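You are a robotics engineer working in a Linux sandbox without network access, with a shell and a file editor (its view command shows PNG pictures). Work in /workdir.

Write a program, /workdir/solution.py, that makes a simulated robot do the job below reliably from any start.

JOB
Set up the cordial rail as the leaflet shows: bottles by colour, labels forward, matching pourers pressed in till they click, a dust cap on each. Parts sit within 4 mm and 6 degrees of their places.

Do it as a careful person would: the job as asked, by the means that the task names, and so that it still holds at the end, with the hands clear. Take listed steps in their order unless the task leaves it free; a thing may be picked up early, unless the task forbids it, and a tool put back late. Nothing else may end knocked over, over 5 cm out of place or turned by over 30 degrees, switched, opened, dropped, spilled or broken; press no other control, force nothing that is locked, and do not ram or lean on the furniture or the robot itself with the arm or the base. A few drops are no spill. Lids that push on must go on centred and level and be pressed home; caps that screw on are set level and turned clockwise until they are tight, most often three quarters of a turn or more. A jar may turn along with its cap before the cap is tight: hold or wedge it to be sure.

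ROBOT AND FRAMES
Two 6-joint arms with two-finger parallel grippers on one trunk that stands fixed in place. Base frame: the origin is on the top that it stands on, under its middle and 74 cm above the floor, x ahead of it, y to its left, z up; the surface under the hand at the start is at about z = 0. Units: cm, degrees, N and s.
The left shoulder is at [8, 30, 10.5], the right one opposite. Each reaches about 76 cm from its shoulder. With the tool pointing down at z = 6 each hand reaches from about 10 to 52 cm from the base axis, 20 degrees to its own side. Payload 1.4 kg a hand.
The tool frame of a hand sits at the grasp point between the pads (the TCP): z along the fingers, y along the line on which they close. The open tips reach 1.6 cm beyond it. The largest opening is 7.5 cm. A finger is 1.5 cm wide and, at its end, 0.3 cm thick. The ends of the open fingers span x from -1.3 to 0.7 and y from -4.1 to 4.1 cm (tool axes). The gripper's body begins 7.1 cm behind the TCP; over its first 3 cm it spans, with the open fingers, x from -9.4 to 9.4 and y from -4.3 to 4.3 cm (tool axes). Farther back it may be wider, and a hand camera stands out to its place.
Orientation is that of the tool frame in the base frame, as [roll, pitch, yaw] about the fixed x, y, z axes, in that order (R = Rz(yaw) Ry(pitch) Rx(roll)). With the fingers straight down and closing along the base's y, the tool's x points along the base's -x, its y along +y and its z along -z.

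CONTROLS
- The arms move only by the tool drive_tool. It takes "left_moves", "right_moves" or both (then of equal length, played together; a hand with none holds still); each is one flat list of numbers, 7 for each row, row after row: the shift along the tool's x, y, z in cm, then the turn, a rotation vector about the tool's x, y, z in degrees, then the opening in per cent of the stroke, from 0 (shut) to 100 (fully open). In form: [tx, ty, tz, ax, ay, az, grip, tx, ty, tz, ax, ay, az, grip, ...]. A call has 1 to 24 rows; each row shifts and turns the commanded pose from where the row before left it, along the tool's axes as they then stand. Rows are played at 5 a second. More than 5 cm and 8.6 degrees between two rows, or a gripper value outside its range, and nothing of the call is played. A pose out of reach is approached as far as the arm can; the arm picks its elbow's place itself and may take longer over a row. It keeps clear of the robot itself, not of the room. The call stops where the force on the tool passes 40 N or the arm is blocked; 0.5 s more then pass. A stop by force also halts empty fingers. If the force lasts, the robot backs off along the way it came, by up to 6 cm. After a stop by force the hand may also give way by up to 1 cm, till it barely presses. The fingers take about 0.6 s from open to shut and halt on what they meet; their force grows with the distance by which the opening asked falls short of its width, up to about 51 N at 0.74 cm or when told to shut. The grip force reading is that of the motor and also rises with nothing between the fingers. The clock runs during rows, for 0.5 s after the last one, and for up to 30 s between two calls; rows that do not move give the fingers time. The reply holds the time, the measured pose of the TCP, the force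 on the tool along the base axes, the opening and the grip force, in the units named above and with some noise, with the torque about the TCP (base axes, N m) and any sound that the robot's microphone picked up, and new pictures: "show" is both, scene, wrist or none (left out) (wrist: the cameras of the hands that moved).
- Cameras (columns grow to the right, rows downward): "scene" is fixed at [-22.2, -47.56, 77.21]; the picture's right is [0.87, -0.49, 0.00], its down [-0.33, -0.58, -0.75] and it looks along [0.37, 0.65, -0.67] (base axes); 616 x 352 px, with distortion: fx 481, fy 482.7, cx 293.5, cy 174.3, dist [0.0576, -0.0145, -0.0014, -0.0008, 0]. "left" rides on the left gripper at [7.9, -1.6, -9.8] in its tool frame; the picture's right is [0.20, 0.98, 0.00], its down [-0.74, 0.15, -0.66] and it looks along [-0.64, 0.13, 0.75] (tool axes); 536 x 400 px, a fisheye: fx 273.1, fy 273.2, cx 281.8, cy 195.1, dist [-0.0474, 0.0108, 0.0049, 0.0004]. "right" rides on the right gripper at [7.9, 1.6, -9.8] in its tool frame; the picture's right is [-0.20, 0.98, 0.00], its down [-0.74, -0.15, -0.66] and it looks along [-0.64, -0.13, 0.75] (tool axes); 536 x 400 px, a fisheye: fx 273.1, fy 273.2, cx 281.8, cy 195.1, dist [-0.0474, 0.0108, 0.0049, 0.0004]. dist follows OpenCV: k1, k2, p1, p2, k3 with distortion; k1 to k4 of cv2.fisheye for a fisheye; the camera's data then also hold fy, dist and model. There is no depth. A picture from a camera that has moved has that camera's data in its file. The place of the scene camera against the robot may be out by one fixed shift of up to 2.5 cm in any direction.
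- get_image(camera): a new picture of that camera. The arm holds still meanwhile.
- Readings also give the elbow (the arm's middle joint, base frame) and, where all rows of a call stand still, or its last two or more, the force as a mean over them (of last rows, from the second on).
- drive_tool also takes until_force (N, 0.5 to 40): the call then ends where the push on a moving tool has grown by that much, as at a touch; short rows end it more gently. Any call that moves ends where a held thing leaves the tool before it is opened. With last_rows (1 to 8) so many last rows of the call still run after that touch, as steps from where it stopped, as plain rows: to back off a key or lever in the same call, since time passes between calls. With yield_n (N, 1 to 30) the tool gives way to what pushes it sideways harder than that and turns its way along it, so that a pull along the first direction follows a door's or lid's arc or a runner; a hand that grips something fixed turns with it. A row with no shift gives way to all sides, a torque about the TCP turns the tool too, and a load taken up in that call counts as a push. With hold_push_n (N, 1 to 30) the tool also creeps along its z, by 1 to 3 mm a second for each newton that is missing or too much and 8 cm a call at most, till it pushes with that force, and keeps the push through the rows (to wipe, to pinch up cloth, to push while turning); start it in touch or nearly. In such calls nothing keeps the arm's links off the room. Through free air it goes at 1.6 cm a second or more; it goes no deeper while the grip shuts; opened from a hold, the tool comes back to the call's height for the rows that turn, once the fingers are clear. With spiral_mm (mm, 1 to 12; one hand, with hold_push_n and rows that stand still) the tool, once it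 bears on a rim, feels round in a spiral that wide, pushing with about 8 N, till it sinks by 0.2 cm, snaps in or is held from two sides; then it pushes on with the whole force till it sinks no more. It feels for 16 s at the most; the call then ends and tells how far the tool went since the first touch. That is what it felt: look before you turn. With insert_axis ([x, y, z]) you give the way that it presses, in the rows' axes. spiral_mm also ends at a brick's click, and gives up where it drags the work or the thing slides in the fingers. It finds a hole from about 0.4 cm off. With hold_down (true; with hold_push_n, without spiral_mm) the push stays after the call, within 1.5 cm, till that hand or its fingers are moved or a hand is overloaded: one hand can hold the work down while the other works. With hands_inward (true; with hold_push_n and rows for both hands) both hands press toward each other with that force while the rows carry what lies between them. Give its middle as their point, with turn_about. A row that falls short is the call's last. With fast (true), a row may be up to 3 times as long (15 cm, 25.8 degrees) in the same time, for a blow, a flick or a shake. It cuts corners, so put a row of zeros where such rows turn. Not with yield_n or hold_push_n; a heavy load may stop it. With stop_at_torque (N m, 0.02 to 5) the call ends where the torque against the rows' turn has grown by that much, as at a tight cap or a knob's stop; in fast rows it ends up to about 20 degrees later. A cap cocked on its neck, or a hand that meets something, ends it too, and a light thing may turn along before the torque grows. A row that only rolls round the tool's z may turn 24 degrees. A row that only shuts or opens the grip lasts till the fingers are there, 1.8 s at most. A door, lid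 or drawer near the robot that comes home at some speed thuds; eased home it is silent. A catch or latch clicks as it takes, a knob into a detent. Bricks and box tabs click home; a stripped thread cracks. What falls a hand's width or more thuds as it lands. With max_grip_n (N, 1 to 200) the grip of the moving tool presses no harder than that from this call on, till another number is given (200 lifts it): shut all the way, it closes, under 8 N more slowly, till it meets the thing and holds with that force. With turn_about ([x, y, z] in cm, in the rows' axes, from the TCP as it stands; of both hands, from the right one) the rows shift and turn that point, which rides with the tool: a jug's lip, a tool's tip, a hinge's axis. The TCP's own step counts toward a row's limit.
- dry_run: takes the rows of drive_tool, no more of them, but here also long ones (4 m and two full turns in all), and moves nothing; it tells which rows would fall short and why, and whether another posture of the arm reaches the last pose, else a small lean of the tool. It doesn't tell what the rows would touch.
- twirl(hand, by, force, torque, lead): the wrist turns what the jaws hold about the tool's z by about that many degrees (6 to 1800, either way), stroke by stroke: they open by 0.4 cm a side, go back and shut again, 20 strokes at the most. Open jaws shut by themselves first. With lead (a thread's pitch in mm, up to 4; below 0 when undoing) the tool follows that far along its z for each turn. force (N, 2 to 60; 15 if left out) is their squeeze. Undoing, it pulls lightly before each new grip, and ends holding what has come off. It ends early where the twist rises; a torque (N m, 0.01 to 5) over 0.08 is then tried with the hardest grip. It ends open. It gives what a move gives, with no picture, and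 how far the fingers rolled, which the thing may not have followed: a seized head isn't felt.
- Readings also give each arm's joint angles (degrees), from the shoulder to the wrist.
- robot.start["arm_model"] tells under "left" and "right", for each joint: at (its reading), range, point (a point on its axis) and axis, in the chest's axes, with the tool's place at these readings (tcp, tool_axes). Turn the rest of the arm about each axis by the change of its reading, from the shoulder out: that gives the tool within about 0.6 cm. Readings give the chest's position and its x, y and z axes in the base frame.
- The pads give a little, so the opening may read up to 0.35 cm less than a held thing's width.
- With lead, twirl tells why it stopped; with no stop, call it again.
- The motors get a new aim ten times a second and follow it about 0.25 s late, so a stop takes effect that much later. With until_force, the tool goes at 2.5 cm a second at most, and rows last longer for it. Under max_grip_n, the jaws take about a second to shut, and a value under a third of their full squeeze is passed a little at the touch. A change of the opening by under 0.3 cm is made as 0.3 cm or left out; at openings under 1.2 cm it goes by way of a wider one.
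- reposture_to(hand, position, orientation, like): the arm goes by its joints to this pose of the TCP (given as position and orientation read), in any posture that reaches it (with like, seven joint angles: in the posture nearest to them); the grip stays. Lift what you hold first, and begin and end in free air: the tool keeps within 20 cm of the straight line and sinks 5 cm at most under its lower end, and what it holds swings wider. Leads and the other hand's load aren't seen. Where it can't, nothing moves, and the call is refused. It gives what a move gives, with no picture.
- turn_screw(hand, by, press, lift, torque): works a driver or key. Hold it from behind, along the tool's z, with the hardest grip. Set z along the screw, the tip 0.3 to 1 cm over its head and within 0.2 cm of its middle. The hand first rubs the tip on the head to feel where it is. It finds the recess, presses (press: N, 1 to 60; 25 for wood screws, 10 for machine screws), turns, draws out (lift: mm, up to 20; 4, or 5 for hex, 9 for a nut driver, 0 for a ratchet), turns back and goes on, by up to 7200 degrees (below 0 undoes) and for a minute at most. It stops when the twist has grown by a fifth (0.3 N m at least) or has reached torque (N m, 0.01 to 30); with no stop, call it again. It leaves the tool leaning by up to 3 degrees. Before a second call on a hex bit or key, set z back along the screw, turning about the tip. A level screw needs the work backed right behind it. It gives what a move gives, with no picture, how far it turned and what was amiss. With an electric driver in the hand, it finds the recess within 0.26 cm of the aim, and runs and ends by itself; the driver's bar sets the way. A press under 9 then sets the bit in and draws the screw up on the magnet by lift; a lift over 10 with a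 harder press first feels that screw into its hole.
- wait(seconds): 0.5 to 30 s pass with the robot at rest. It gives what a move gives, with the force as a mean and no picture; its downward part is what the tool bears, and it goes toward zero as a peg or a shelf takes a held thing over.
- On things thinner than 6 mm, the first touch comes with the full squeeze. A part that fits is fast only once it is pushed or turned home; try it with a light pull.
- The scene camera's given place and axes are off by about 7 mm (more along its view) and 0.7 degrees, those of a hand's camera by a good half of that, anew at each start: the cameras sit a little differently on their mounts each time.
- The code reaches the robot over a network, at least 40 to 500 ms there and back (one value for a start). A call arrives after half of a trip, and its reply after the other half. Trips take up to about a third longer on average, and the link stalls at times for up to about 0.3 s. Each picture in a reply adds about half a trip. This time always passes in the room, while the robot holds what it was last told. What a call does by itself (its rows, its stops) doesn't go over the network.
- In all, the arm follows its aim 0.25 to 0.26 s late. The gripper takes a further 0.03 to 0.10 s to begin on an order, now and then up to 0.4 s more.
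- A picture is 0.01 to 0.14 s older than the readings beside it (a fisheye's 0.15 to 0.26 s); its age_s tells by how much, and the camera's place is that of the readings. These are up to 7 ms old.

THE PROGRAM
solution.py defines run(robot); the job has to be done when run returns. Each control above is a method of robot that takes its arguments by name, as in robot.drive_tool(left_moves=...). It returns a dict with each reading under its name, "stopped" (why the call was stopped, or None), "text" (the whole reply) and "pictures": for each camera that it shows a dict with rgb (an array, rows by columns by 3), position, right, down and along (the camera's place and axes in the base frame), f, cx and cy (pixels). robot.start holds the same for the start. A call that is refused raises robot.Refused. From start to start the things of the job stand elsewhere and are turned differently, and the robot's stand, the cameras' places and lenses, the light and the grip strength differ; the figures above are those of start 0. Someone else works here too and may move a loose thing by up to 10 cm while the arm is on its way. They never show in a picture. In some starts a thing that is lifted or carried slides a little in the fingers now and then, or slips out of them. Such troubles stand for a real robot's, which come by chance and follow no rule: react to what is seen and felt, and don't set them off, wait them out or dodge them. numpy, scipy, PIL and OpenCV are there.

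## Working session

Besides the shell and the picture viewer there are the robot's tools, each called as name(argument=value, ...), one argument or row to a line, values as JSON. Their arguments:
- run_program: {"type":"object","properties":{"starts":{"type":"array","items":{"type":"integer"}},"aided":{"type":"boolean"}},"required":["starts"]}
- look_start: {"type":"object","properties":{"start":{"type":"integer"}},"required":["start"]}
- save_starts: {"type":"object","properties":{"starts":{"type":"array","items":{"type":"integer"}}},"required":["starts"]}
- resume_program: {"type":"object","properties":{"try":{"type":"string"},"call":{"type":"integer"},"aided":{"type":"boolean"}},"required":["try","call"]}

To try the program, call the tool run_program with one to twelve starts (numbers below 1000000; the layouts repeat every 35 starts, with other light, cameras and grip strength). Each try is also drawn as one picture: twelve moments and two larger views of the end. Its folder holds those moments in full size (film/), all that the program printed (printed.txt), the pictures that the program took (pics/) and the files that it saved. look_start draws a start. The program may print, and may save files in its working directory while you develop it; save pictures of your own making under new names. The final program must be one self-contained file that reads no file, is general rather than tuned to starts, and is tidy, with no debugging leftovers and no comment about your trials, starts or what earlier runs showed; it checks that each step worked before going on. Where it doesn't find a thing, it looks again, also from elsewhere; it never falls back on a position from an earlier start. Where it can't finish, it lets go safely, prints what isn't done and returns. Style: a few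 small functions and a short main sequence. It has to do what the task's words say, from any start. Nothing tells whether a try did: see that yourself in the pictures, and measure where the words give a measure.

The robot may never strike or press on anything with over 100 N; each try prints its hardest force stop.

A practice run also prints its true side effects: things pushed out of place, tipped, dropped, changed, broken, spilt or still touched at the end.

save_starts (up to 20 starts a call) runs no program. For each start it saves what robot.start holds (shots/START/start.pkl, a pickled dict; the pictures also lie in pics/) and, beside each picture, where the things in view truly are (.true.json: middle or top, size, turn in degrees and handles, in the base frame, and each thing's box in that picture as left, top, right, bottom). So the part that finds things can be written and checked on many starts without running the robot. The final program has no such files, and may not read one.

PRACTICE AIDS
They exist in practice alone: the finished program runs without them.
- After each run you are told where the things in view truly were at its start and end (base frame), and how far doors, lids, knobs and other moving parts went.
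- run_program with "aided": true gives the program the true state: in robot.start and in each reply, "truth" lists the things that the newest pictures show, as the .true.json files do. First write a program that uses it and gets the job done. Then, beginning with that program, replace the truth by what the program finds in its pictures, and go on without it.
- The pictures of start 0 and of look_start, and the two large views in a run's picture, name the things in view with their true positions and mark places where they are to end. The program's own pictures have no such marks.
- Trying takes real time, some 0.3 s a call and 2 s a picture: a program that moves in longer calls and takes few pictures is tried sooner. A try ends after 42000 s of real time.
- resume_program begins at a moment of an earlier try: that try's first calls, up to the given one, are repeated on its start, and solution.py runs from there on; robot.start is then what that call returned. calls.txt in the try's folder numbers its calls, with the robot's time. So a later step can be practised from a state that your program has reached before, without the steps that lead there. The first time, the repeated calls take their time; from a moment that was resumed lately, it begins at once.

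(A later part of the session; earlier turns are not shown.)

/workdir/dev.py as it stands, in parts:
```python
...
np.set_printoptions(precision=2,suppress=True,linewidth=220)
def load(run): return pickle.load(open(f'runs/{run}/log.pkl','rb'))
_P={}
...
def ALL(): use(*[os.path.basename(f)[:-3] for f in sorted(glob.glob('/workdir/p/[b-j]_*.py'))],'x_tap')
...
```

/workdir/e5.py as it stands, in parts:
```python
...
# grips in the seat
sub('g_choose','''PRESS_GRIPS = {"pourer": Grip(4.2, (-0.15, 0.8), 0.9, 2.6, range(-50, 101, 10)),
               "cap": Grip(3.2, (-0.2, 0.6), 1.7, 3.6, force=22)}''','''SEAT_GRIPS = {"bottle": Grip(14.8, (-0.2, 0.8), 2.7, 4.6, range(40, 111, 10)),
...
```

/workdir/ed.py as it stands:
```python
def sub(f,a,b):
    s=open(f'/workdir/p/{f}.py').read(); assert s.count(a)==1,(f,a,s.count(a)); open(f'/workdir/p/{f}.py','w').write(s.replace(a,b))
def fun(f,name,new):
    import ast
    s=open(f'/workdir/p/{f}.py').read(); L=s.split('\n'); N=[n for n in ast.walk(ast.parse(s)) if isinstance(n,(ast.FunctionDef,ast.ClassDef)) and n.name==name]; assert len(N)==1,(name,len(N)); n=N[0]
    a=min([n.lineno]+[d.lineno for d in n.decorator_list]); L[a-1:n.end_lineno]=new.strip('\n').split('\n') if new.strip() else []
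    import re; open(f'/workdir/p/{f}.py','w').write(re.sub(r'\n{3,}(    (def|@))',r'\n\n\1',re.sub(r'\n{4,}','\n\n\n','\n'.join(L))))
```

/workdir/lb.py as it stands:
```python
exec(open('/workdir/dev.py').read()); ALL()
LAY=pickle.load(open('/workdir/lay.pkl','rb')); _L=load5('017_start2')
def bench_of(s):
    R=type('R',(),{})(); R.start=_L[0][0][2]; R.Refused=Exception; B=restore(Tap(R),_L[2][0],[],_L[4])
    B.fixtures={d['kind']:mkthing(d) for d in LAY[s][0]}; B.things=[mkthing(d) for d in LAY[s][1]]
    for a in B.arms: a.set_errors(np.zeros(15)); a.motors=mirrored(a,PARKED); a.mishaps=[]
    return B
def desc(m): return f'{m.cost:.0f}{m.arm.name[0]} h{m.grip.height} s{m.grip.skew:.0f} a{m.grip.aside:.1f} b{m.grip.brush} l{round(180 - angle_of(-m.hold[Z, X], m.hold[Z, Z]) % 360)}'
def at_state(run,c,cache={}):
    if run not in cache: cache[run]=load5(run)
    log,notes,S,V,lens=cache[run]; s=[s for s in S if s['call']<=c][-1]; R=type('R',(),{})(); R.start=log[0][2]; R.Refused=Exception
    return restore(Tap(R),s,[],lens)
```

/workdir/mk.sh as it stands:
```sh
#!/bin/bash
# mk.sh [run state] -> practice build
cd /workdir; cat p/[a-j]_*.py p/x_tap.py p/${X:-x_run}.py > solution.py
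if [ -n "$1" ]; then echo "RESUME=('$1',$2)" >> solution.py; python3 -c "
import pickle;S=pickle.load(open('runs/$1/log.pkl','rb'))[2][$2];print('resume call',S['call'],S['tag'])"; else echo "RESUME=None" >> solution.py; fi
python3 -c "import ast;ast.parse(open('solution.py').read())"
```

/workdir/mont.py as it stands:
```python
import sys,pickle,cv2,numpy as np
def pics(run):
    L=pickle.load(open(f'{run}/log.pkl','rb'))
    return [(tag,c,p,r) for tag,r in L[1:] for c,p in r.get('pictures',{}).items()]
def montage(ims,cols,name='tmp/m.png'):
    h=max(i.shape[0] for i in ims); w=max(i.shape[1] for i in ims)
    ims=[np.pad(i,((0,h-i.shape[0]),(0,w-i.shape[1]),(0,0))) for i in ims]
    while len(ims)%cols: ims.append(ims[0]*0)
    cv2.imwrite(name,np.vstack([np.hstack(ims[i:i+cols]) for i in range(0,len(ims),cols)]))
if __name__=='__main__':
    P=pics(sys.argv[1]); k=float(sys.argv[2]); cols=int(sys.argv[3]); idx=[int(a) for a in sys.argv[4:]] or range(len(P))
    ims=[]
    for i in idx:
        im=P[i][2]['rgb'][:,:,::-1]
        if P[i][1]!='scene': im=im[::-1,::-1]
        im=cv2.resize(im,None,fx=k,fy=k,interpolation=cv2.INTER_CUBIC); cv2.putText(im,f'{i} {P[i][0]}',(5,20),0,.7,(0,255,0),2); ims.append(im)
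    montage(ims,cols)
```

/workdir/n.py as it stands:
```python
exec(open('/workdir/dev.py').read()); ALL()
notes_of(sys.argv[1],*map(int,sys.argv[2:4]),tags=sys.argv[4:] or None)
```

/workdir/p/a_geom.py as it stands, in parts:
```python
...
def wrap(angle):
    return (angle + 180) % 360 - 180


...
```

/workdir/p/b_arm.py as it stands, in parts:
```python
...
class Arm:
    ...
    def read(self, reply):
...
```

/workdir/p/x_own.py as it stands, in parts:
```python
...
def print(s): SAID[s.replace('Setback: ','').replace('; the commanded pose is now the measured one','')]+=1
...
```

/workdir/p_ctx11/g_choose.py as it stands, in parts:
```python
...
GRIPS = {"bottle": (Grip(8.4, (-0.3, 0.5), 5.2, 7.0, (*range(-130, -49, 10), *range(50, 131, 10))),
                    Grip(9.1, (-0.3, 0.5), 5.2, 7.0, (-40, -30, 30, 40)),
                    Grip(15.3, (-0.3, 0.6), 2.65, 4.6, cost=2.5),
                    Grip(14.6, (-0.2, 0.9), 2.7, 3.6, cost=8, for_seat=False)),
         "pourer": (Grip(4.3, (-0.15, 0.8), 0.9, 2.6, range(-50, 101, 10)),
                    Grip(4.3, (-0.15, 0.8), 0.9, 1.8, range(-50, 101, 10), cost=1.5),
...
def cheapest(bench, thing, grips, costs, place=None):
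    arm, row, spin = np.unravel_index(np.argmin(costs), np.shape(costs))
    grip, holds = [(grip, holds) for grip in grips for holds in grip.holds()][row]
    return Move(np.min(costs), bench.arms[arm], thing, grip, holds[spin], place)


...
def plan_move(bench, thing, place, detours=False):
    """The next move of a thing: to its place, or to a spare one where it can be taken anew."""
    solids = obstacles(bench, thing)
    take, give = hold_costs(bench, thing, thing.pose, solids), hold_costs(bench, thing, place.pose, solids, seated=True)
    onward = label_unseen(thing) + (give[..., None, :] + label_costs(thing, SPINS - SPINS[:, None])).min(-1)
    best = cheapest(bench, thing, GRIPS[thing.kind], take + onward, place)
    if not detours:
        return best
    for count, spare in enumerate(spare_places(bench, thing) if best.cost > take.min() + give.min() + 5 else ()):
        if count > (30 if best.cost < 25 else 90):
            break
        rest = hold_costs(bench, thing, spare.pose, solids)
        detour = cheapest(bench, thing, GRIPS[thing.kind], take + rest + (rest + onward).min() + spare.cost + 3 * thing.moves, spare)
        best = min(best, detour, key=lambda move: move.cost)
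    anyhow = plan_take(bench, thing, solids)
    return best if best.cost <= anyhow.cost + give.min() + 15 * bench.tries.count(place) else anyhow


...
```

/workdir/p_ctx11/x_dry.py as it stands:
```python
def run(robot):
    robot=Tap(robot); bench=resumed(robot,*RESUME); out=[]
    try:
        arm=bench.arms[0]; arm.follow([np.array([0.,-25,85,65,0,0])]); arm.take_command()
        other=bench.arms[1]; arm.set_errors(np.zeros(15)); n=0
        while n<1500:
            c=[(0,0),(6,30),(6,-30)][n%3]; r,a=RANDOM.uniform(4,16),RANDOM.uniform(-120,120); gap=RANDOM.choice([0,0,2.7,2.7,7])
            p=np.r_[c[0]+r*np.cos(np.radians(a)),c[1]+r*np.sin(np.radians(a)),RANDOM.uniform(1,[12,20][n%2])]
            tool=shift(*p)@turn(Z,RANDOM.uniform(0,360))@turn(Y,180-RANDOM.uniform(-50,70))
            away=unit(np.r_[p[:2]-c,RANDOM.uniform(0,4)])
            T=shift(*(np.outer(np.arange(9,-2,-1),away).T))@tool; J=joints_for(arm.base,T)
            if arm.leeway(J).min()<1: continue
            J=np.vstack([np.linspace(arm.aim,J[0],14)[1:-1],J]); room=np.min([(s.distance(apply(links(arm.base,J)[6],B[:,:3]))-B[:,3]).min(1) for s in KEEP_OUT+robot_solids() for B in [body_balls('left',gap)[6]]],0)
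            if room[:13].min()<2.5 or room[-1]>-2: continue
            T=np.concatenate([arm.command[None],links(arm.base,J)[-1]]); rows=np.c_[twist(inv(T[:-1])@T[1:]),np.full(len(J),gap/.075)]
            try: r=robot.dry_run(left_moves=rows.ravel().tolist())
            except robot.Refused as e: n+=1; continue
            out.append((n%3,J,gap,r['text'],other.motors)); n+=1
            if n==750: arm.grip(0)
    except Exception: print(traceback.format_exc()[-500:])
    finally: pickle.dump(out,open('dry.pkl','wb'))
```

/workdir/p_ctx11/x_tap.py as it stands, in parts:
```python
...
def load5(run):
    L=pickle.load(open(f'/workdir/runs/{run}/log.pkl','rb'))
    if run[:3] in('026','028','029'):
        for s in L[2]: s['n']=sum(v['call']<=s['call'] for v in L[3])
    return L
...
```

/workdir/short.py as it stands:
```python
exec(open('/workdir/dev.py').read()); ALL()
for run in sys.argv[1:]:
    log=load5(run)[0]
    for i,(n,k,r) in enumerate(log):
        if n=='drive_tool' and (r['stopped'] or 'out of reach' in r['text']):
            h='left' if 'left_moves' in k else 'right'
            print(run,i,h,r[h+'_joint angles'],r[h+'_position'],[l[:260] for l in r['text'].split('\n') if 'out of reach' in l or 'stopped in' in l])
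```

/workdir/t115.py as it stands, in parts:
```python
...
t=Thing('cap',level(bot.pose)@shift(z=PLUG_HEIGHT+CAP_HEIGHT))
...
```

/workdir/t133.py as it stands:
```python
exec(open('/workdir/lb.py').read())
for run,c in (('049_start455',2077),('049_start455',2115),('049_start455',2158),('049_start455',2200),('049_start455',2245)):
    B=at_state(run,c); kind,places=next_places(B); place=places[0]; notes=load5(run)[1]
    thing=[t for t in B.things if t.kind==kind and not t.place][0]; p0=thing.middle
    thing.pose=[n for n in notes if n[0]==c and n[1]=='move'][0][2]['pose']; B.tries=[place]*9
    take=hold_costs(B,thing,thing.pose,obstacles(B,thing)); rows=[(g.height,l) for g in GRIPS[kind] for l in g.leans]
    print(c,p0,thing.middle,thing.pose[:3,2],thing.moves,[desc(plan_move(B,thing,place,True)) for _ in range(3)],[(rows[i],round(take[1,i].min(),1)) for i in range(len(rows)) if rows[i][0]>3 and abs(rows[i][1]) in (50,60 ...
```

```bash
cd /workdir && export OMP_NUM_THREADS=1; cat > e4.py <<'E'
from ed import *
sub('g_choose','''        detour = cheapest(bench, thing, GRIPS[thing.kind], take + rest + (rest''','''        leave = rest if thing.kind == "bottle" else rest.min(-1, keepdims=True)
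        detour = cheapest(bench, thing, GRIPS[thing.kind], take + leave + (rest''')
E
python3 e4.py; sed -i 's/,\[(rows\[i\].*$/)/' t133.py; timeout 570 python3 t133.py; python3 n.py 049_start523 60 500 move down inspect | cut -c1-190 | head -50
```

```text
2077 [ 39.21 -10.09   2.68] [ 39.35 -10.     2.54] [0. 0. 1.] 1 ['22r h3.7 s0 a0.0 b0.0 l50', '24r h3.7 s0 a0.0 b0.0 l-50', '24r h3.7 s0 a0.0 b0.0 l-50']
2115 [ 42.22 -14.55   2.59] [ 42.34 -14.39   2.5 ] [-0.  0.  1.] 2 ['29r h3.7 s0 a0.0 b0.0 l-50', '29r h3.7 s0 a0.0 b0.0 l-50', '26r h3.7 s0 a0.0 b0.0 l-50']
2158 [ 41.68 -13.95   2.61] [ 41.71 -13.79   2.47] [0. 0. 1.] 3 ['33r h3.7 s0 a0.0 b0.0 l-50', '30r h3.7 s0 a0.0 b0.0 l50', '31r h3.7 s0 a0.0 b0.0 l50']
2200 [ 39.4  -11.49   2.62] [ 39.33 -11.34   2.47] [0. 0. 1.] 4 ['32l h3.7 s0 a0.0 b0.0 l50', '32r h3.7 s0 a0.0 b0.0 l50', '31r h3.7 s0 a0.0 b0.0 l50']
2245 [ 44.69 -14.91   2.6 ] [ 44.74 -14.74   2.51] [ 0. -0.  1.] 5 ['36r h3.7 s0 a0.0 b0.0 l50', '36r h3.7 s0 a0.0 b0.0 l-50', '36r h3.7 s0 a0.0 b0.0 l50']
80 move purple bottle 12.05 left h15.3/s0/a0.0/b0 70 True
129 down purple bottle [ 0.17 -0.12  0.07] [-0.37 -2.03  0.89 -1.23  0.56  0.8 ]
141 inspect purple bottle v43 0.74 [ 0.16 -0.18 44.36] -134.34 | true [16.0, -37.7, 8.8] t0 y-134 err [-0.03  0.14  0.1 ] tilt 1.3
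152 inspect purple bottle v45 0.76 [ 0.12 -0.18 44.21] -134.15 | true [16.0, -37.7, 8.8] t0 y-134 err [-0.04  0.05  0.16] tilt 1.2
152 move purple bottle 16.10 left h15.3/s0/a0.0/b0 80 True
201 down purple bottle [-0.22 -0.24  0.2 ] [ 0.27  1.41  0.93 -0.67  1.17 -0.3 ]
213 inspect purple bottle v54 0.77 [ 0.15 -0.17 41.5 ] -131.49 | true [15.9, -37.5, 8.8] t0 y-131 err [-0.13  0.09  0.11] tilt 1.2
224 inspect purple bottle v56 0.78 [ 0.17 -0.16 41.46] -131.43 | true [15.9, -37.5, 8.8] t0 y-131 err [-0.04  0.05  0.14] tilt 1.2
224 move purple bottle 20.14 left h15.3/s0/a0.0/b0 80 True
272 down purple bottle [ 0.27  0.03 -0.05] [-0.19  1.29  0.78 -0.89 -0.86 -0.01]
285 inspect purple bottle v65 0.78 [ 0.2  -0.03 42.13] -131.82 | true [16.1, -37.4, 8.8] t0 y-132 err [0.14 0.08 0.05] tilt 1.2
297 inspect purple bottle v67 0.80 [ 0.19 -0.06 42.14] -131.84 | true [16.1, -37.4, 8.8] t0 y-132 err [0.15 0.1  0.02] tilt 1.3
297 move purple bottle 23.98 left h15.3/s0/a0.0/b0 80 True
345 down purple bottle [-0.22 -0.15  0.26] [ 0.46  1.03  1.22 -1.53  1.2  -0.44]
358 inspect purple bottle v76 0.81 [ 0.2  -0.04 41.35] -130.95 | true [15.9, -37.4, 8.8] t0 y-131 err [0.17 0.08 0.02] tilt 1.1
370 inspect purple bottle v78 0.82 [ 0.24 -0.1  41.06] -130.78 | true [15.9, -37.4, 8.8] t0 y-131 err [0.13 0.03 0.06] tilt 1.1
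370 move purple bottle 27.16 left h15.3/s0/a0.0/b0 80 True
416 down purple bottle [ 0.04 -0.26  0.01] [-0.01  1.39  1.32 -0.99  0.58 -0.67]
429 inspect purple bottle v87 0.78 [ 0.2  -0.18 21.8 ] -111.49 | true [16.0, -37.4, 8.8] t0 y-112 err [0.05 0.13 0.12] tilt 0.9
437 inspect purple bottle v89 0.79 [ 0.21 -0.13 21.83] -111.60 | true [16.0, -37.4, 8.8] t0 y-112 err [-0.02  0.01  0.13] tilt 0.9
437 move purple bottle 10.62 left h15.3/s0/a0.0/b0 80 True
477 down purple bottle [-0.12 -0.24 -0.08] [-0.25  1.41  1.11 -2.16  0.67 -0.28]
490 inspect purple bottle v98 0.78 [ 0.11 -0.1   1.4 ] -91.11 | true [15.9, -37.5, 8.8] t0 y-92 err [0.06 0.08 0.13] tilt 0.9
497 move purple pourer 16.60 right h4.3/s0/a0.0/b0 100 False
```

```bash
cd /workdir && export OMP_NUM_THREADS=1; python3 -c "
from ed import *
sub('g_choose','np.abs(wrap(spins)) / 40','np.abs(wrap(spins)) / 25')"; python3 fin.py; ./mk.sh
```

```text
1922 lines; longest 154
```

run_program(
  starts=[420,453,490,558,491,520,521],
  aided=true,
)

```text
start 420: the program ran to its end; ended at 3347 s after 1658 calls; force stops 0; side effects: none; picture: runs/050_start420/film.png
truly, at the start (base frame, cm): cherry cordial bottle middle [23.0, 60.1, 8.3], turned 82.0 degrees; black dust cap middle [6.5, 14.3, 2.6], turned 86.0 degrees; lemon cordial bottle middle [7.3, 50.7, 8.3], turned -171.0 degrees; black dust cap middle [15.3, -11.4, 3.4], turned 71.0 degrees; mint cordial bottle middle [8.7, 59.5, 8.3], turned -173.0 degrees; black dust cap middle [1.1, 16.3, 2.6], turned 75.0 degrees; violet cordial bottle middle [30.8, 54.1, 8.3], turned 99.0 degrees; black dust cap middle [9.2, -12.3, 3.4], turned -91.0 degrees; red pourer middle [20.4, -6.6, 4.8], turned -91.0 degrees; yellow pourer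 middle [26.6, 0.5, 1.5], turned 69.0 degrees; green pourer middle [20.2, -12.6, 4.8], turned -91.0 degrees; purple pourer middle [36.1, -7.1, 1.5], turned 75.0 degrees; leaflet middle [45.2, 20.3, 13.3], turned -84.0 degrees; pourer holder middle [17.8, -9.5, 1.5], turned -91.0 degrees
truly, at the end (base frame, cm): cherry cordial bottle middle [21.1, 37.6, 8.8], turned -91.0 degrees; black dust cap middle [21.0, 20.7, 20.8], turned 25.0 degrees; lemon cordial bottle middle [21.0, 29.1, 8.8], turned -91.0 degrees; black dust cap middle [20.9, 29.1, 20.8], turned 158.0 degrees; mint cordial bottle middle [21.0, 20.7, 8.8], turned -89.0 degrees; black dust cap middle [21.2, 12.2, 20.8], turned 78.0 degrees; violet cordial bottle middle [21.2, 12.2, 8.8], turned -91.0 degrees; black dust cap middle [21.1, 37.6, 20.8], turned 39.0 degrees; red pourer middle [21.1, 37.6, 18.8], turned -3.0 degrees; yellow pourer middle [21.0, 29.1, 18.8], turned -140.0 degrees; green pourer middle [21.0, 20.7, 18.8], turned -116.0 degrees; purple pourer middle [21.2, 12.2, 18.8], turned -94.0 degrees
The rail is set up.

start 453: the program ran to its end; ended at 11579 s after 4553 calls; force stops 2, the hardest at 44 N; side effects: cordial lemon is still touched; picture: runs/050_start453/film.png
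truly, at the start (base frame, cm): cherry cordial bottle middle [17.7, 5.2, 8.3], turned 23.0 degrees; black dust cap middle [5.6, -49.3, 3.4], turned -79.0 degrees; lemon cordial bottle middle [-13.2, -8.0, 8.3], turned -153.0 degrees; black dust cap middle [0.7, -68.6, 2.6], turned -34.0 degrees; mint cordial bottle middle [-3.8, 9.8, 8.3], turned -60.0 degrees; black dust cap middle [-0.3, -49.4, 3.4], turned -73.0 degrees; violet cordial bottle middle [20.9, -4.7, 8.3], turned -156.0 degrees; black dust cap middle [4.0, -55.7, 3.4], turned -2.0 degrees; red pourer middle [11.5, -48.2, 4.8], turned -79.0 degrees; yellow pourer middle [24.4, -49.1, 1.5], turned -180.0 degrees; green pourer middle [12.6, -54.1, 4.8], turned -79.0 degrees; purple pourer middle [18.3, -67.5, 1.5], turned -61.0 degrees; leaflet middle [42.5, -16.1, 13.3], turned -91.0 degrees; pourer holder middle [9.6, -51.6, 1.5], turned -79.0 degrees
truly, at the end (base frame, cm): cherry cordial bottle middle [16.2, -12.2, 8.8], turned -91.0 degrees; black dust cap middle [0.7, -42.5, 1.7], turned -129.0 degrees; lemon cordial bottle middle [26.1, -44.5, 46.7], turned 48.0 degrees; black dust cap middle [16.2, -37.7, 20.8], turned -102.0 degrees; mint cordial bottle middle [15.9, -29.1, 8.8], turned -91.0 degrees; black dust cap middle [-3.9, -36.7, 0.9], turned -65.0 degrees; violet cordial bottle middle [16.2, -37.7, 8.8], turned -45.0 degrees; black dust cap middle [-7.9, -55.9, 0.9], turned 87.0 degrees; red pourer middle [10.6, -41.6, 1.4], turned 77.0 degrees; yellow pourer middle [24.4, -49.1, 1.5], turned -180.0 degrees; green pourer middle [7.9, -51.6, 4.8], turned -151.0 degrees; purple pourer middle [16.2, -37.7, 18.8], turned -44.0 degrees
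stopped in row 1 (right hand): the force on the tool passed its limit at 40 N (the readings are from after the stop) | the yellow bottle had to be searched for | the red pourer is not where it was x4 | the red pourer had to be searched for x6 | the cap is no longer where it was x5 | the green pourer had to be searched for x17 | the green pourer is no longer where it was x4 | no hand can get at the purple bottle x2 | the purple pourer had to be searched for | the purple bottle is not where it was x6 | the purple bottle is no longer where it was x4 | stopped in row 10 (right hand): the force on the tool passed its limit at 44 N (the readings are from after the stop) | the left arm fell short | Not done: the pourer of the red cordial, the cap of the red cordial, the bottle of the yellow cordial, the pourer of the yellow cordial, the cap of the yellow cordial, the pourer of the green cordial, the cap of the green cordial, the bottle of the purple cordial, the pourer of the purple cordial, the cap of the purple cordial

start 490: the program ran to its end; ended at 3480 s after 1767 calls; force stops 0; side effects: none; picture: runs/050_start490/film.png
truly, at the start (base frame, cm): cherry cordial bottle middle [23.0, 60.1, 8.3], turned 82.0 degrees; black dust cap middle [6.5, 14.3, 2.6], turned 86.0 degrees; lemon cordial bottle middle [7.3, 50.7, 8.3], turned -171.0 degrees; black dust cap middle [15.3, -11.4, 3.4], turned 71.0 degrees; mint cordial bottle middle [8.7, 59.5, 8.3], turned -173.0 degrees; black dust cap middle [1.1, 16.3, 2.6], turned 75.0 degrees; violet cordial bottle middle [30.8, 54.1, 8.3], turned 99.0 degrees; black dust cap middle [9.2, -12.3, 3.4], turned -91.0 degrees; red pourer middle [20.4, -6.6, 4.8], turned -91.0 degrees; yellow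 pourer middle [26.6, 0.5, 1.5], turned 69.0 degrees; green pourer middle [20.2, -12.6, 4.8], turned -91.0 degrees; purple pourer middle [36.1, -7.1, 1.5], turned 75.0 degrees; leaflet middle [45.2, 20.3, 13.3], turned -84.0 degrees; pourer holder middle [17.8, -9.5, 1.5], turned -91.0 degrees
truly, at the end (base frame, cm): cherry cordial bottle middle [20.9, 37.5, 8.8], turned -90.0 degrees; black dust cap middle [21.0, 20.9, 20.8], turned 37.0 degrees; lemon cordial bottle middle [21.1, 29.2, 8.8], turned -90.0 degrees; black dust cap middle [21.1, 12.5, 20.9], turned 106.0 degrees; mint cordial bottle middle [21.0, 20.8, 8.8], turned -90.0 degrees; black dust cap middle [21.1, 29.2, 20.8], turned 57.0 degrees; violet cordial bottle middle [21.0, 12.4, 8.8], turned -91.0 degrees; black dust cap middle [20.8, 37.5, 20.8], turned 13.0 degrees; red pourer middle [20.9, 37.5, 18.8], turned 6.0 degrees; yellow pourer middle [21.1, 29.2, 18.8], turned -120.0 degrees; green pourer middle [21.0, 20.8, 18.8], turned -118.0 degrees; purple pourer middle [21.0, 12.4, 18.8], turned -120.0 degrees
a pose is out of reach x2 | the purple pourer is not where it was | The rail is set up.

start 558: the program ran to its end; ended at 5212 s after 2250 calls; force stops 0; side effects: none; picture: runs/050_start558/film.png
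truly, at the start (base frame, cm): cherry cordial bottle middle [17.7, 5.2, 8.3], turned 23.0 degrees; black dust cap middle [5.6, -49.3, 3.4], turned -79.0 degrees; lemon cordial bottle middle [-13.2, -8.0, 8.3], turned -153.0 degrees; black dust cap middle [0.7, -68.6, 2.6], turned -34.0 degrees; mint cordial bottle middle [-3.8, 9.8, 8.3], turned -60.0 degrees; black dust cap middle [-0.3, -49.4, 3.4], turned -73.0 degrees; violet cordial bottle middle [20.9, -4.7, 8.3], turned -156.0 degrees; black dust cap middle [4.0, -55.7, 3.4], turned -2.0 degrees; red pourer middle [11.5, -48.2, 4.8], turned -79.0 degrees; yellow pourer middle [24.4, -49.1, 1.5], turned -180.0 degrees; green pourer middle [12.6, -54.1, 4.8], turned -79.0 degrees; purple pourer middle [18.3, -67.5, 1.5], turned -61.0 degrees; leaflet middle [42.5, -16.1, 13.3], turned -91.0 degrees; pourer holder middle [9.6, -51.6, 1.5], turned -79.0 degrees
truly, at the end (base frame, cm): cherry cordial bottle middle [16.1, -12.4, 8.8], turned -89.0 degrees; black dust cap middle [15.7, -20.6, 20.9], turned -179.0 degrees; lemon cordial bottle middle [15.8, -20.7, 8.8], turned -90.0 degrees; black dust cap middle [16.1, -37.5, 20.8], turned -138.0 degrees; mint cordial bottle middle [15.9, -29.1, 8.8], turned -88.0 degrees; black dust cap middle [15.8, -29.1, 20.9], turned 23.0 degrees; violet cordial bottle middle [16.1, -37.4, 8.8], turned -91.0 degrees; black dust cap middle [16.0, -12.3, 20.8], turned -172.0 degrees; red pourer middle [16.1, -12.4, 18.8], turned 8.0 degrees; yellow pourer middle [15.8, -20.7, 18.8], turned 98.0 degrees; green pourer middle [15.9, -29.1, 18.8], turned -18.0 degrees; purple pourer middle [16.1, -37.4, 18.8], turned 96.0 degrees
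a pose is out of reach | stopped in row 23 (right hand): the held thing left the tool | stopped in row 10 (left hand): the held thing left the tool | stopped in row 6 (left hand): the held thing left the tool | the left hand is held up | The rail is set up.

start 491: the program ran to its end; ended at 2954 s after 1471 calls; force stops 0; side effects: none; picture: runs/050_start491/film.png
truly, at the start (base frame, cm): cherry cordial bottle middle [34.4, 66.0, 8.3], turned 106.0 degrees; black dust cap middle [16.4, 4.0, 3.4], turned -107.0 degrees; lemon cordial bottle middle [23.8, 43.7, 8.3], turned 132.0 degrees; black dust cap middle [39.7, -16.6, 2.6], turned -23.0 degrees; mint cordial bottle middle [26.2, 58.0, 8.3], turned 115.0 degrees; black dust cap middle [11.6, 5.4, 3.4], turned -107.0 degrees; violet cordial bottle middle [40.3, 51.5, 8.3], turned 64.0 degrees; black dust cap middle [21.5, -14.1, 2.6], turned -104.0 degrees; red pourer middle [22.2, 2.3, 4.8], turned -107.0 degrees; yellow pourer middle [29.1, 4.7, 1.4], turned 85.0 degrees; green pourer middle [45.0, -16.5, 1.5], turned 7.0 degrees; purple pourer middle [33.1, -3.4, 1.5], turned 46.0 degrees; leaflet middle [54.6, 21.4, 13.3], turned -90.0 degrees; pourer holder middle [18.9, 0.1, 1.5], turned -107.0 degrees
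truly, at the end (base frame, cm): cherry cordial bottle middle [30.9, 37.6, 8.8], turned -91.0 degrees; black dust cap middle [30.9, 12.6, 20.8], turned -128.0 degrees; lemon cordial bottle middle [31.0, 29.2, 8.8], turned -90.0 degrees; mint cordial bottle middle [31.1, 21.0, 8.8], turned -91.0 degrees; black dust cap middle [31.0, 21.0, 20.8], turned -85.0 degrees; violet cordial bottle middle [31.0, 12.5, 8.8], turned -91.0 degrees; yellow pourer middle [31.0, 29.2, 18.8], turned -167.0 degrees; green pourer middle [31.1, 21.0, 18.8], turned -155.0 degrees; purple pourer middle [31.0, 12.5, 18.8], turned -120.0 degrees
The rail is set up.

start 520: the program ran to its end; ended at 3093 s after 1487 calls; force stops 0; side effects: none; picture: runs/050_start520/film.png
truly, at the start (base frame, cm): cherry cordial bottle middle [22.0, 63.3, 8.3], turned -51.0 degrees; black dust cap middle [19.5, 0.1, 3.4], turned 10.0 degrees; lemon cordial bottle middle [16.7, 40.3, 8.3], turned 58.0 degrees; black dust cap middle [16.0, -17.7, 2.6], turned -120.0 degrees; mint cordial bottle middle [0.7, 54.0, 8.3], turned -22.0 degrees; black dust cap middle [7.3, 8.2, 2.6], turned -39.0 degrees; violet cordial bottle middle [25.0, 54.5, 8.3], turned -5.0 degrees; black dust cap middle [14.7, -7.3, 3.4], turned -90.0 degrees; red pourer middle [25.7, -1.4, 4.8], turned -90.0 degrees; yellow pourer middle [40.6, -7.1, 1.5], turned 38.0 degrees; green pourer middle [22.4, -18.6, 1.5], turned -6.0 degrees; purple pourer middle [40.9, -13.3, 1.5], turned 45.0 degrees; leaflet middle [47.0, 35.8, 13.3], turned -89.0 degrees; pourer holder middle [23.2, -4.4, 1.5], turned -90.0 degrees
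truly, at the end (base frame, cm): cherry cordial bottle middle [25.8, 37.7, 8.8], turned -89.0 degrees; black dust cap middle [26.0, 20.6, 20.9], turned 40.0 degrees; lemon cordial bottle middle [25.9, 29.2, 8.8], turned -88.0 degrees; black dust cap middle [25.8, 29.2, 20.8], turned -30.0 degrees; mint cordial bottle middle [26.2, 20.6, 8.8], turned -89.0 degrees; black dust cap middle [26.0, 12.4, 20.8], turned 80.0 degrees; violet cordial bottle middle [26.1, 12.3, 8.8], turned -89.0 degrees; black dust cap middle [25.7, 37.7, 20.8], turned -1.0 degrees; red pourer middle [25.8, 37.7, 18.8], turned -22.0 degrees; yellow pourer middle [25.9, 29.2, 18.8], turned -134.0 degrees; green pourer middle [26.2, 20.6, 18.8], turned 43.0 degrees; purple pourer middle [26.1, 12.3, 18.8], turned -103.0 degrees
the green pourer is not where it was | The rail is set up.

start 521: the program ran to its end; ended at 3536 s after 1505 calls; force stops 0; side effects: none; picture: runs/050_start521/film.png
truly, at the start (base frame, cm): cherry cordial bottle middle [24.3, 60.1, 8.3], turned 130.0 degrees; black dust cap middle [33.0, 7.8, 2.6], turned 8.0 degrees; lemon cordial bottle middle [12.4, 50.3, 8.3], turned -70.0 degrees; black dust cap middle [20.5, -14.0, 3.4], turned -90.0 degrees; mint cordial bottle middle [4.5, 59.4, 8.3], turned 113.0 degrees; black dust cap middle [17.4, -6.3, 3.4], turned 178.0 degrees; violet cordial bottle middle [31.5, 48.9, 8.3], turned -50.0 degrees; black dust cap middle [7.7, -17.9, 2.6], turned -145.0 degrees; red pourer middle [26.5, -8.0, 4.8], turned -90.0 degrees; yellow pourer middle [30.5, -1.3, 1.5], turned 50.0 degrees; green pourer middle [26.9, -21.3, 1.5], turned -162.0 degrees; purple pourer middle [38.3, -10.8,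 1.5], turned -47.0 degrees; leaflet middle [49.6, 26.0, 13.3], turned -87.0 degrees; pourer holder middle [24.0, -11.0, 1.5], turned -90.0 degrees
truly, at the end (base frame, cm): cherry cordial bottle middle [26.1, 32.6, 8.8], turned -89.0 degrees; black dust cap middle [26.1, 15.8, 20.8], turned -56.0 degrees; lemon cordial bottle middle [26.2, 24.2, 8.8], turned -91.0 degrees; black dust cap middle [26.1, 24.3, 20.8], turned -56.0 degrees; mint cordial bottle middle [26.1, 15.7, 8.8], turned -88.0 degrees; black dust cap middle [26.1, 32.7, 20.8], turned -92.0 degrees; violet cordial bottle middle [25.9, 7.5, 8.8], turned -90.0 degrees; black dust cap middle [25.8, 7.5, 20.8], turned -89.0 degrees; red pourer middle [26.1, 32.6, 18.8], turned -17.0 degrees; yellow pourer middle [26.2, 24.2, 18.8], turned -141.0 degrees; green pourer middle [26.1, 15.7, 18.8], turned 167.0 degrees; purple pourer middle [25.9, 7.5, 18.8], turned -118.0 degrees
the left arm fell short | While freeing the hands: the left arm fell short | The rail is set up.
```

```bash
cd /workdir && export OMP_NUM_THREADS=1; python3 short.py 050_start453 | cut -c1-330 | head; python3 n.py 050_start453 0 2200 move setback | cut -c1-120 | head -50
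```

```text
050_start453 861 right [131.6, -15.2, 0.0, 125.6, 38.6, 92.4, 4.1] [-12.82, -8.26, 10.22] ['stopped in row 1 (right hand): the force on the tool passed its limit at 40 N (the readings are from after the stop); the commanded pose is now the measured one']
050_start453 4139 right [-82.5, -38.4, 0.0, 101.8, 88.7, 63.4, -11.1] [14.13, -40.64, 25.47] ['stopped in row 10 (right hand): the force on the tool passed its limit at 44 N (the readings are from after the stop); the commanded pose is now the measured one']
050_start453 4424 left [87.2, 39.1, 0.0, 47.9, 36.3, 118.7, 17.9] [15.7, -29.02, 22.32] ['left hand out of reach, approached as far as the arm can: row 11 (row 11: the arm would meet the other arm; short by 0.4 cm and 2.0 degrees)']
80 move purple bottle 12.54 left h15.3/s0/a0.0/b0 70 True
167 move purple bottle 15.01 left h15.3/s0/a0.0/b0 80 True
243 move purple pourer 15.06 right h2.5/s0/a0.0/b0 110 False
290 move purple pourer 5.85 left h4.3/s0/a0.0/b0 80 True
413 move cap 17.16 right h3.7/s0/a0.0/b0 -50 False
473 move cap 6.49 left h3.7/s0/a0.0/b0 90 True
594 move red bottle 1.93 right h9.1/s0/a0.0/b0 30 True
671 move green bottle 12.17 left h9.1/s0/a0.0/b0 30 False
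726 move green bottle 6.55 left h15.3/s0/a0.0/b0 60 True
843 move yellow bottle 9.85 right h9.1/s0/a0.0/b0 30 False
861 setback  stopped in row 1 (right hand): the force on the tool passed its limit at 40 N (the readings are from after 
946 setback  the yellow bottle had to be searched for
1813 move red pourer 5.83 right h4.3/s0/a0.0/b0 40 True
1824 setback  the red pourer is not where it was
1905 setback  the red pourer had to be searched for
1985 setback  the red pourer had to be searched for
2065 setback  the red pourer had to be searched for
2074 move red pourer 20.78 right h6/s0/a-0.3/b0.3 -80 False
2078 setback  the cap is no longer where it was
2097 move green pourer 14.62 right h4.3/s0/a0.0/b0 50 False
2101 setback  the cap is no longer where it was
2193 setback  the green pourer had to be searched for
```

View /workdir/runs/050_start453/film.png

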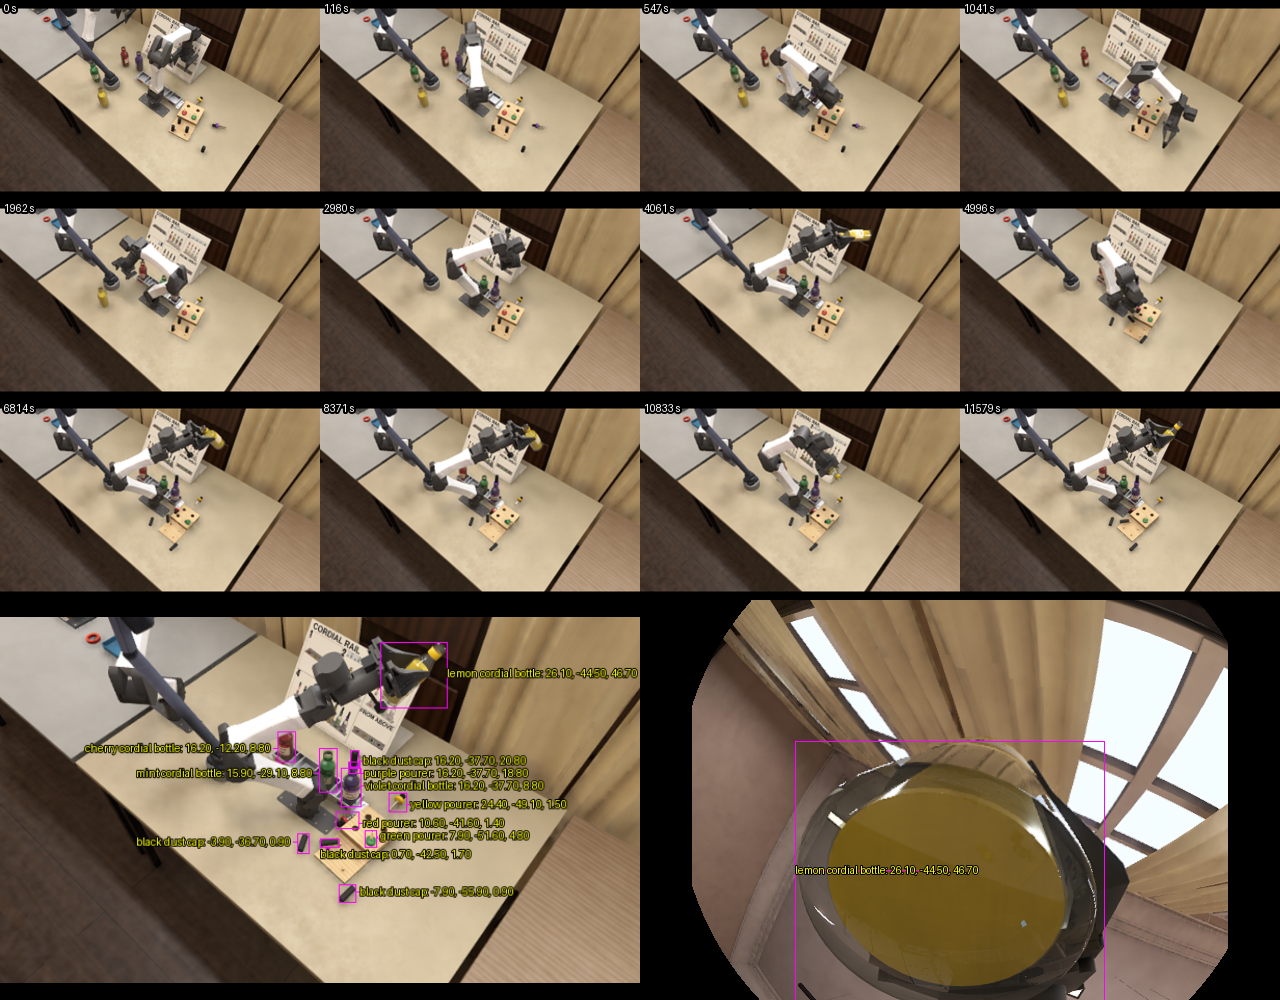

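```bash
cd /workdir && export OMP_NUM_THREADS=1; cat cl.py; cat > t134.py <<'E'
exec(open('/workdir/dev.py').read()); ALL()
log,notes,S,V,lens=load5(sys.argv[1]); h=sys.argv[4]
for i in range(int(sys.argv[2]),int(sys.argv[3])):
    n,k,r=log[i]
    if n=='drive_tool' and h+'_moves' in k:
        m=np.reshape(k[h+'_moves'],(-1,7)); print(i,len(m),m[:,:3].sum(0).round(1),'g',m[-1,6],k.get('max_grip_n'),'|',r[h+'_position'],'F',r[h+'_force'],'gap',r[h+'_finger_gap'],r[h+'_grasp_force'],(r['stopped'] or '')[:40],r.get('heard') or '')
    else: print(i,n,[(t['centre'],t['tilt']) for t in r.get('truth',[]) if sys.argv[5] in t['name']] if n=='get_image' else '')
E
python3 t134.py 050_start453 848 874 right lemon; python3 n.py 050_start453 843 870 refit gripped held | cut -c1-200
```

```text
# cl.py RUN arm calls... : least clearance of the body balls at these calls
exec(open('/workdir/dev.py').read()); ALL()
run=sys.argv[1]; calls=list(map(int,sys.argv[3:])); S=load5(run)[2]; k=[i for i,s in enumerate(S) if s['call']<=calls[0]][-1]
B,log,notes=opened(run,k); a=B.arms[sys.argv[2]=='right']; a.held=None
named=[(t.name,s) for t in [*B.fixtures.values(),*B.things] for s in t.solids()]
for c in calls:
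    if a.name+'_position' not in log[c][2]: continue
    a.read(log[c][2]); F=links(a.base,a.joints); R=[]
    for i,own in body_balls(a.name,a.gap).items():
        P=apply(F[i],own[:,:3])
        for n,s in named+[('table',None)]:
            d=(s.distance(P) if s else P[:,2])-own[:,3]; R.append((round(d.min(),2),n,i,own[d.argmin()]))
    print(c,a.tool[:3,3],*[f'{r[0]} {r[1]} f{r[2]} {r[3]}' for r in sorted(R,key=lambda r:r[0])[:3]],sep=' | ')
848 9 [5.2 1.4 3.3] g 93.3 None | [-11.68, -11.63, 24.54] F [-1.3, 0.7, 1.9] gap 7.03 0.1  
849 get_image [([-13.2, -8.0, 8.3], 0)]
850 9 [5.2 0.3 3.5] g 93.3 None | [-9.59, -12.92, 18.92] F [-0.7, 0.3, 1.8] gap 7.03 0.1  
851 get_image [([-13.2, -8.0, 8.3], 0)]
852 8 [-0.2  0.5  6. ] g 93.3 None | [-11.36, -10.72, 14.15] F [-0.7, 0.2, 0.0] gap 7.03 0.1  
853 reposture_to 
854 get_image [([-13.2, -8.0, 8.3], 0)]
855 3 [-1.1 -0.2 -0.8] g 93.3 None | [-11.15, -10.48, 14.01] F [-1.5, -0.7, -0.8] gap 7.03 0.0  
856 9 [1.1 0.1 4.8] g 93.3 None | [-12.61, -8.97, 10.79] F [0.5, -0.4, 1.4] gap 7.03 0.1  
857 get_image [([-13.2, -8.0, 8.3], 0)]
858 3 [ 0.  -0.   0.3] g 93.3 None | [-12.66, -8.89, 10.41] F [-1.2, -0.6, 1.8] gap 7.03 0.1  
859 3 [-0.  -0.   0.3] g 93.3 None | [-12.74, -8.71, 10.21] F [-0.5, -1.2, 2.0] gap 7.03 0.1  
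860 3 [ 0.  -0.5  0.4] g 93.3 None | [-12.75, -8.58, 10.05] F [0.0, -1.0, 3.5] gap 7.03 0.1  
861 4 [0. 0. 0.] g 0.0 40.0 | [-12.82, -8.26, 10.22] F [-0.1, -1.6, 1.6] gap 5.44 0.1 stopped in row 1 (right hand): the force 
862 11 [ 3.6 -0.  -4.2] g 0.0 None | [-9.56, -12.62, 11.44] F [-0.2, 1.8, -3.5] gap 5.14 39.7  
863 reposture_to 
864 reposture_to 
865 24 [-17.6 -22.5 -27.8] g 0.0 None | [12.63, -11.18, 40.2] F [-0.4, -0.1, -6.2] gap 5.12 38.7  
866 24 [-16.4 -41.6   3. ] g 0.0 None | [27.64, -45.21, 46.94] F [1.1, 0.9, -1.9] gap 5.12 39.1  
867 1 [0. 0. 0.] g 0.0 None | [27.58, -45.24, 47.09] F [0.1, 0.8, -1.4] gap 5.12 38.7  
868 drive_tool 
869 drive_tool 
870 drive_tool 
871 reposture_to 
872 get_image [([28.2, -46.1, 47.0], 80)]
873 drive_tool 
854 refit yellow bottle v182 0.71 0.6363336 | true [-13.2, -8.0, 8.3] t0 y-153 err [-0.06 -0.05  0.5 ] tilt 0.0
857 refit yellow bottle v183 0.70 0.5904519 | true [-13.2, -8.0, 8.3] t0 y-153 err [-0.11 -0.11  0.57] tilt 0.0
```

```bash
cd /workdir && export OMP_NUM_THREADS=1; cat > t135.py <<'E'
exec(open('/workdir/dev.py').read()); ALL()
import subprocess
for f in subprocess.getoutput("grep -l 'passed its limit' runs/0[2-5]*/printed.txt").split():
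    run=f.split('/')[1]
    try: log=pickle.load(open(f'runs/{run}/log.pkl','rb'))[0]
    except Exception: print(run,'no log'); continue
    for i,(n,k,r) in enumerate(log):
        if n=='drive_tool' and 'passed its limit' in (r['stopped'] or ''):
            h='left' if 'left_moves' in k else 'right'; m=np.reshape(k[h+'_moves'],(-1,7)); p=[x for _,_,x in log[:i] if h+'_position' in x][-1]
            print(run,i,len(m),m[:,:3].sum(0).round(1),'g',m[-1,6],k.get('max_grip_n'),r['stopped'][11:17],r['stopped'].split('limit at ')[1][:5],'moved',np.subtract(r[h+'_position'],p[h+'_position']).round(2),'gap',p[h+'_finger_gap'],r[h+'_finger_gap'],'F',r[h+'_force'],'dt',round(r['time']-p['time'],1))
            if run=='050_start453' and i==861: print(r['text'][:900])
E
python3 t135.py
```

```text
024_start12 1476 4 [0. 0. 0.] g 0.0 4 row 4  52 N  moved [1.86 0.21 0.66] gap 3.65 0.0 F [-1.4, 0.1, 6.0] dt 2.8
026_start3 1417 4 [0. 0. 0.] g 48.0 10 row 1  118 N moved [-2.18  0.74 -4.1 ] gap 1.74 3.63 F [0.7, -0.2, -0.7] dt 0.9
031_start113 no log
039_start330 338 4 [0. 0. 0.] g 93.3 10 row 1  40 N  moved [0.12 0.01 0.14] gap 5.14 6.66 F [-1.3, -0.2, 0.7] dt 0.9
040_start330 no log
041_start330 no log
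042_start330 no log
050_start453 861 4 [0. 0. 0.] g 0.0 40.0 row 1  40 N  moved [-0.07  0.32  0.17] gap 7.03 5.44 F [-0.1, -1.6, 1.6] dt 1.3
time: 1997.0
left_position: [25.61, 44.34, 51.84]
left_orientation: [2.0, 58.0, 37.8]
left_force: [1.1, -0.8, 0.8]
left_mean force: [0.4, -0.83, 0.92]
left_ft_torque: [0.02, -0.05, 0.03]
left_finger_gap: 4.58
left_grasp_force: 0.0
left_joint angles: [-36.9, -50.3, 0.0, 116.2, -7.8, 88.8, -0.5]
left_elbow: [-8.59, 19.01, 27.4]
right_position: [-12.82, -8.26, 10.22]
right_orientation: [179.9, 31.1, -53.2]
right_force: [-0.1, -1.6, 1.6]
right_mean force: [1.04, -1.36, 4.5]
right_ft_torque: [0.06, -0.06, -0.01]
right_finger_gap: 5.44
right_grasp_force: 0.1
right_joint angles: [131.6, -15.2, 0.0, 125.6, 38.6, 92.4, 4.1]
right_elbow: [9.28, -33.7, 36.01]
right joints allow a turn about the tool's z of: [120.0, -130.0]
chest position: [-0.01, -0.01, 10.52]
chest axes: [[1.0, 0.0, 0.0], [0.0, 1.0, 0.0], [0.0, 0.0, 1.0]]
stops so far: 1, the hardest at 40 N
stopped in row 1 (right hand): the forc
050_start453 4139 21 [ 11.1 -15.4  11.8] g 48.0 None row 10 44 N  moved [-2.07 -3.05  0.4 ] gap 5.12 5.12 F [-1.1, 6.6, 3.3] dt 3.5
```

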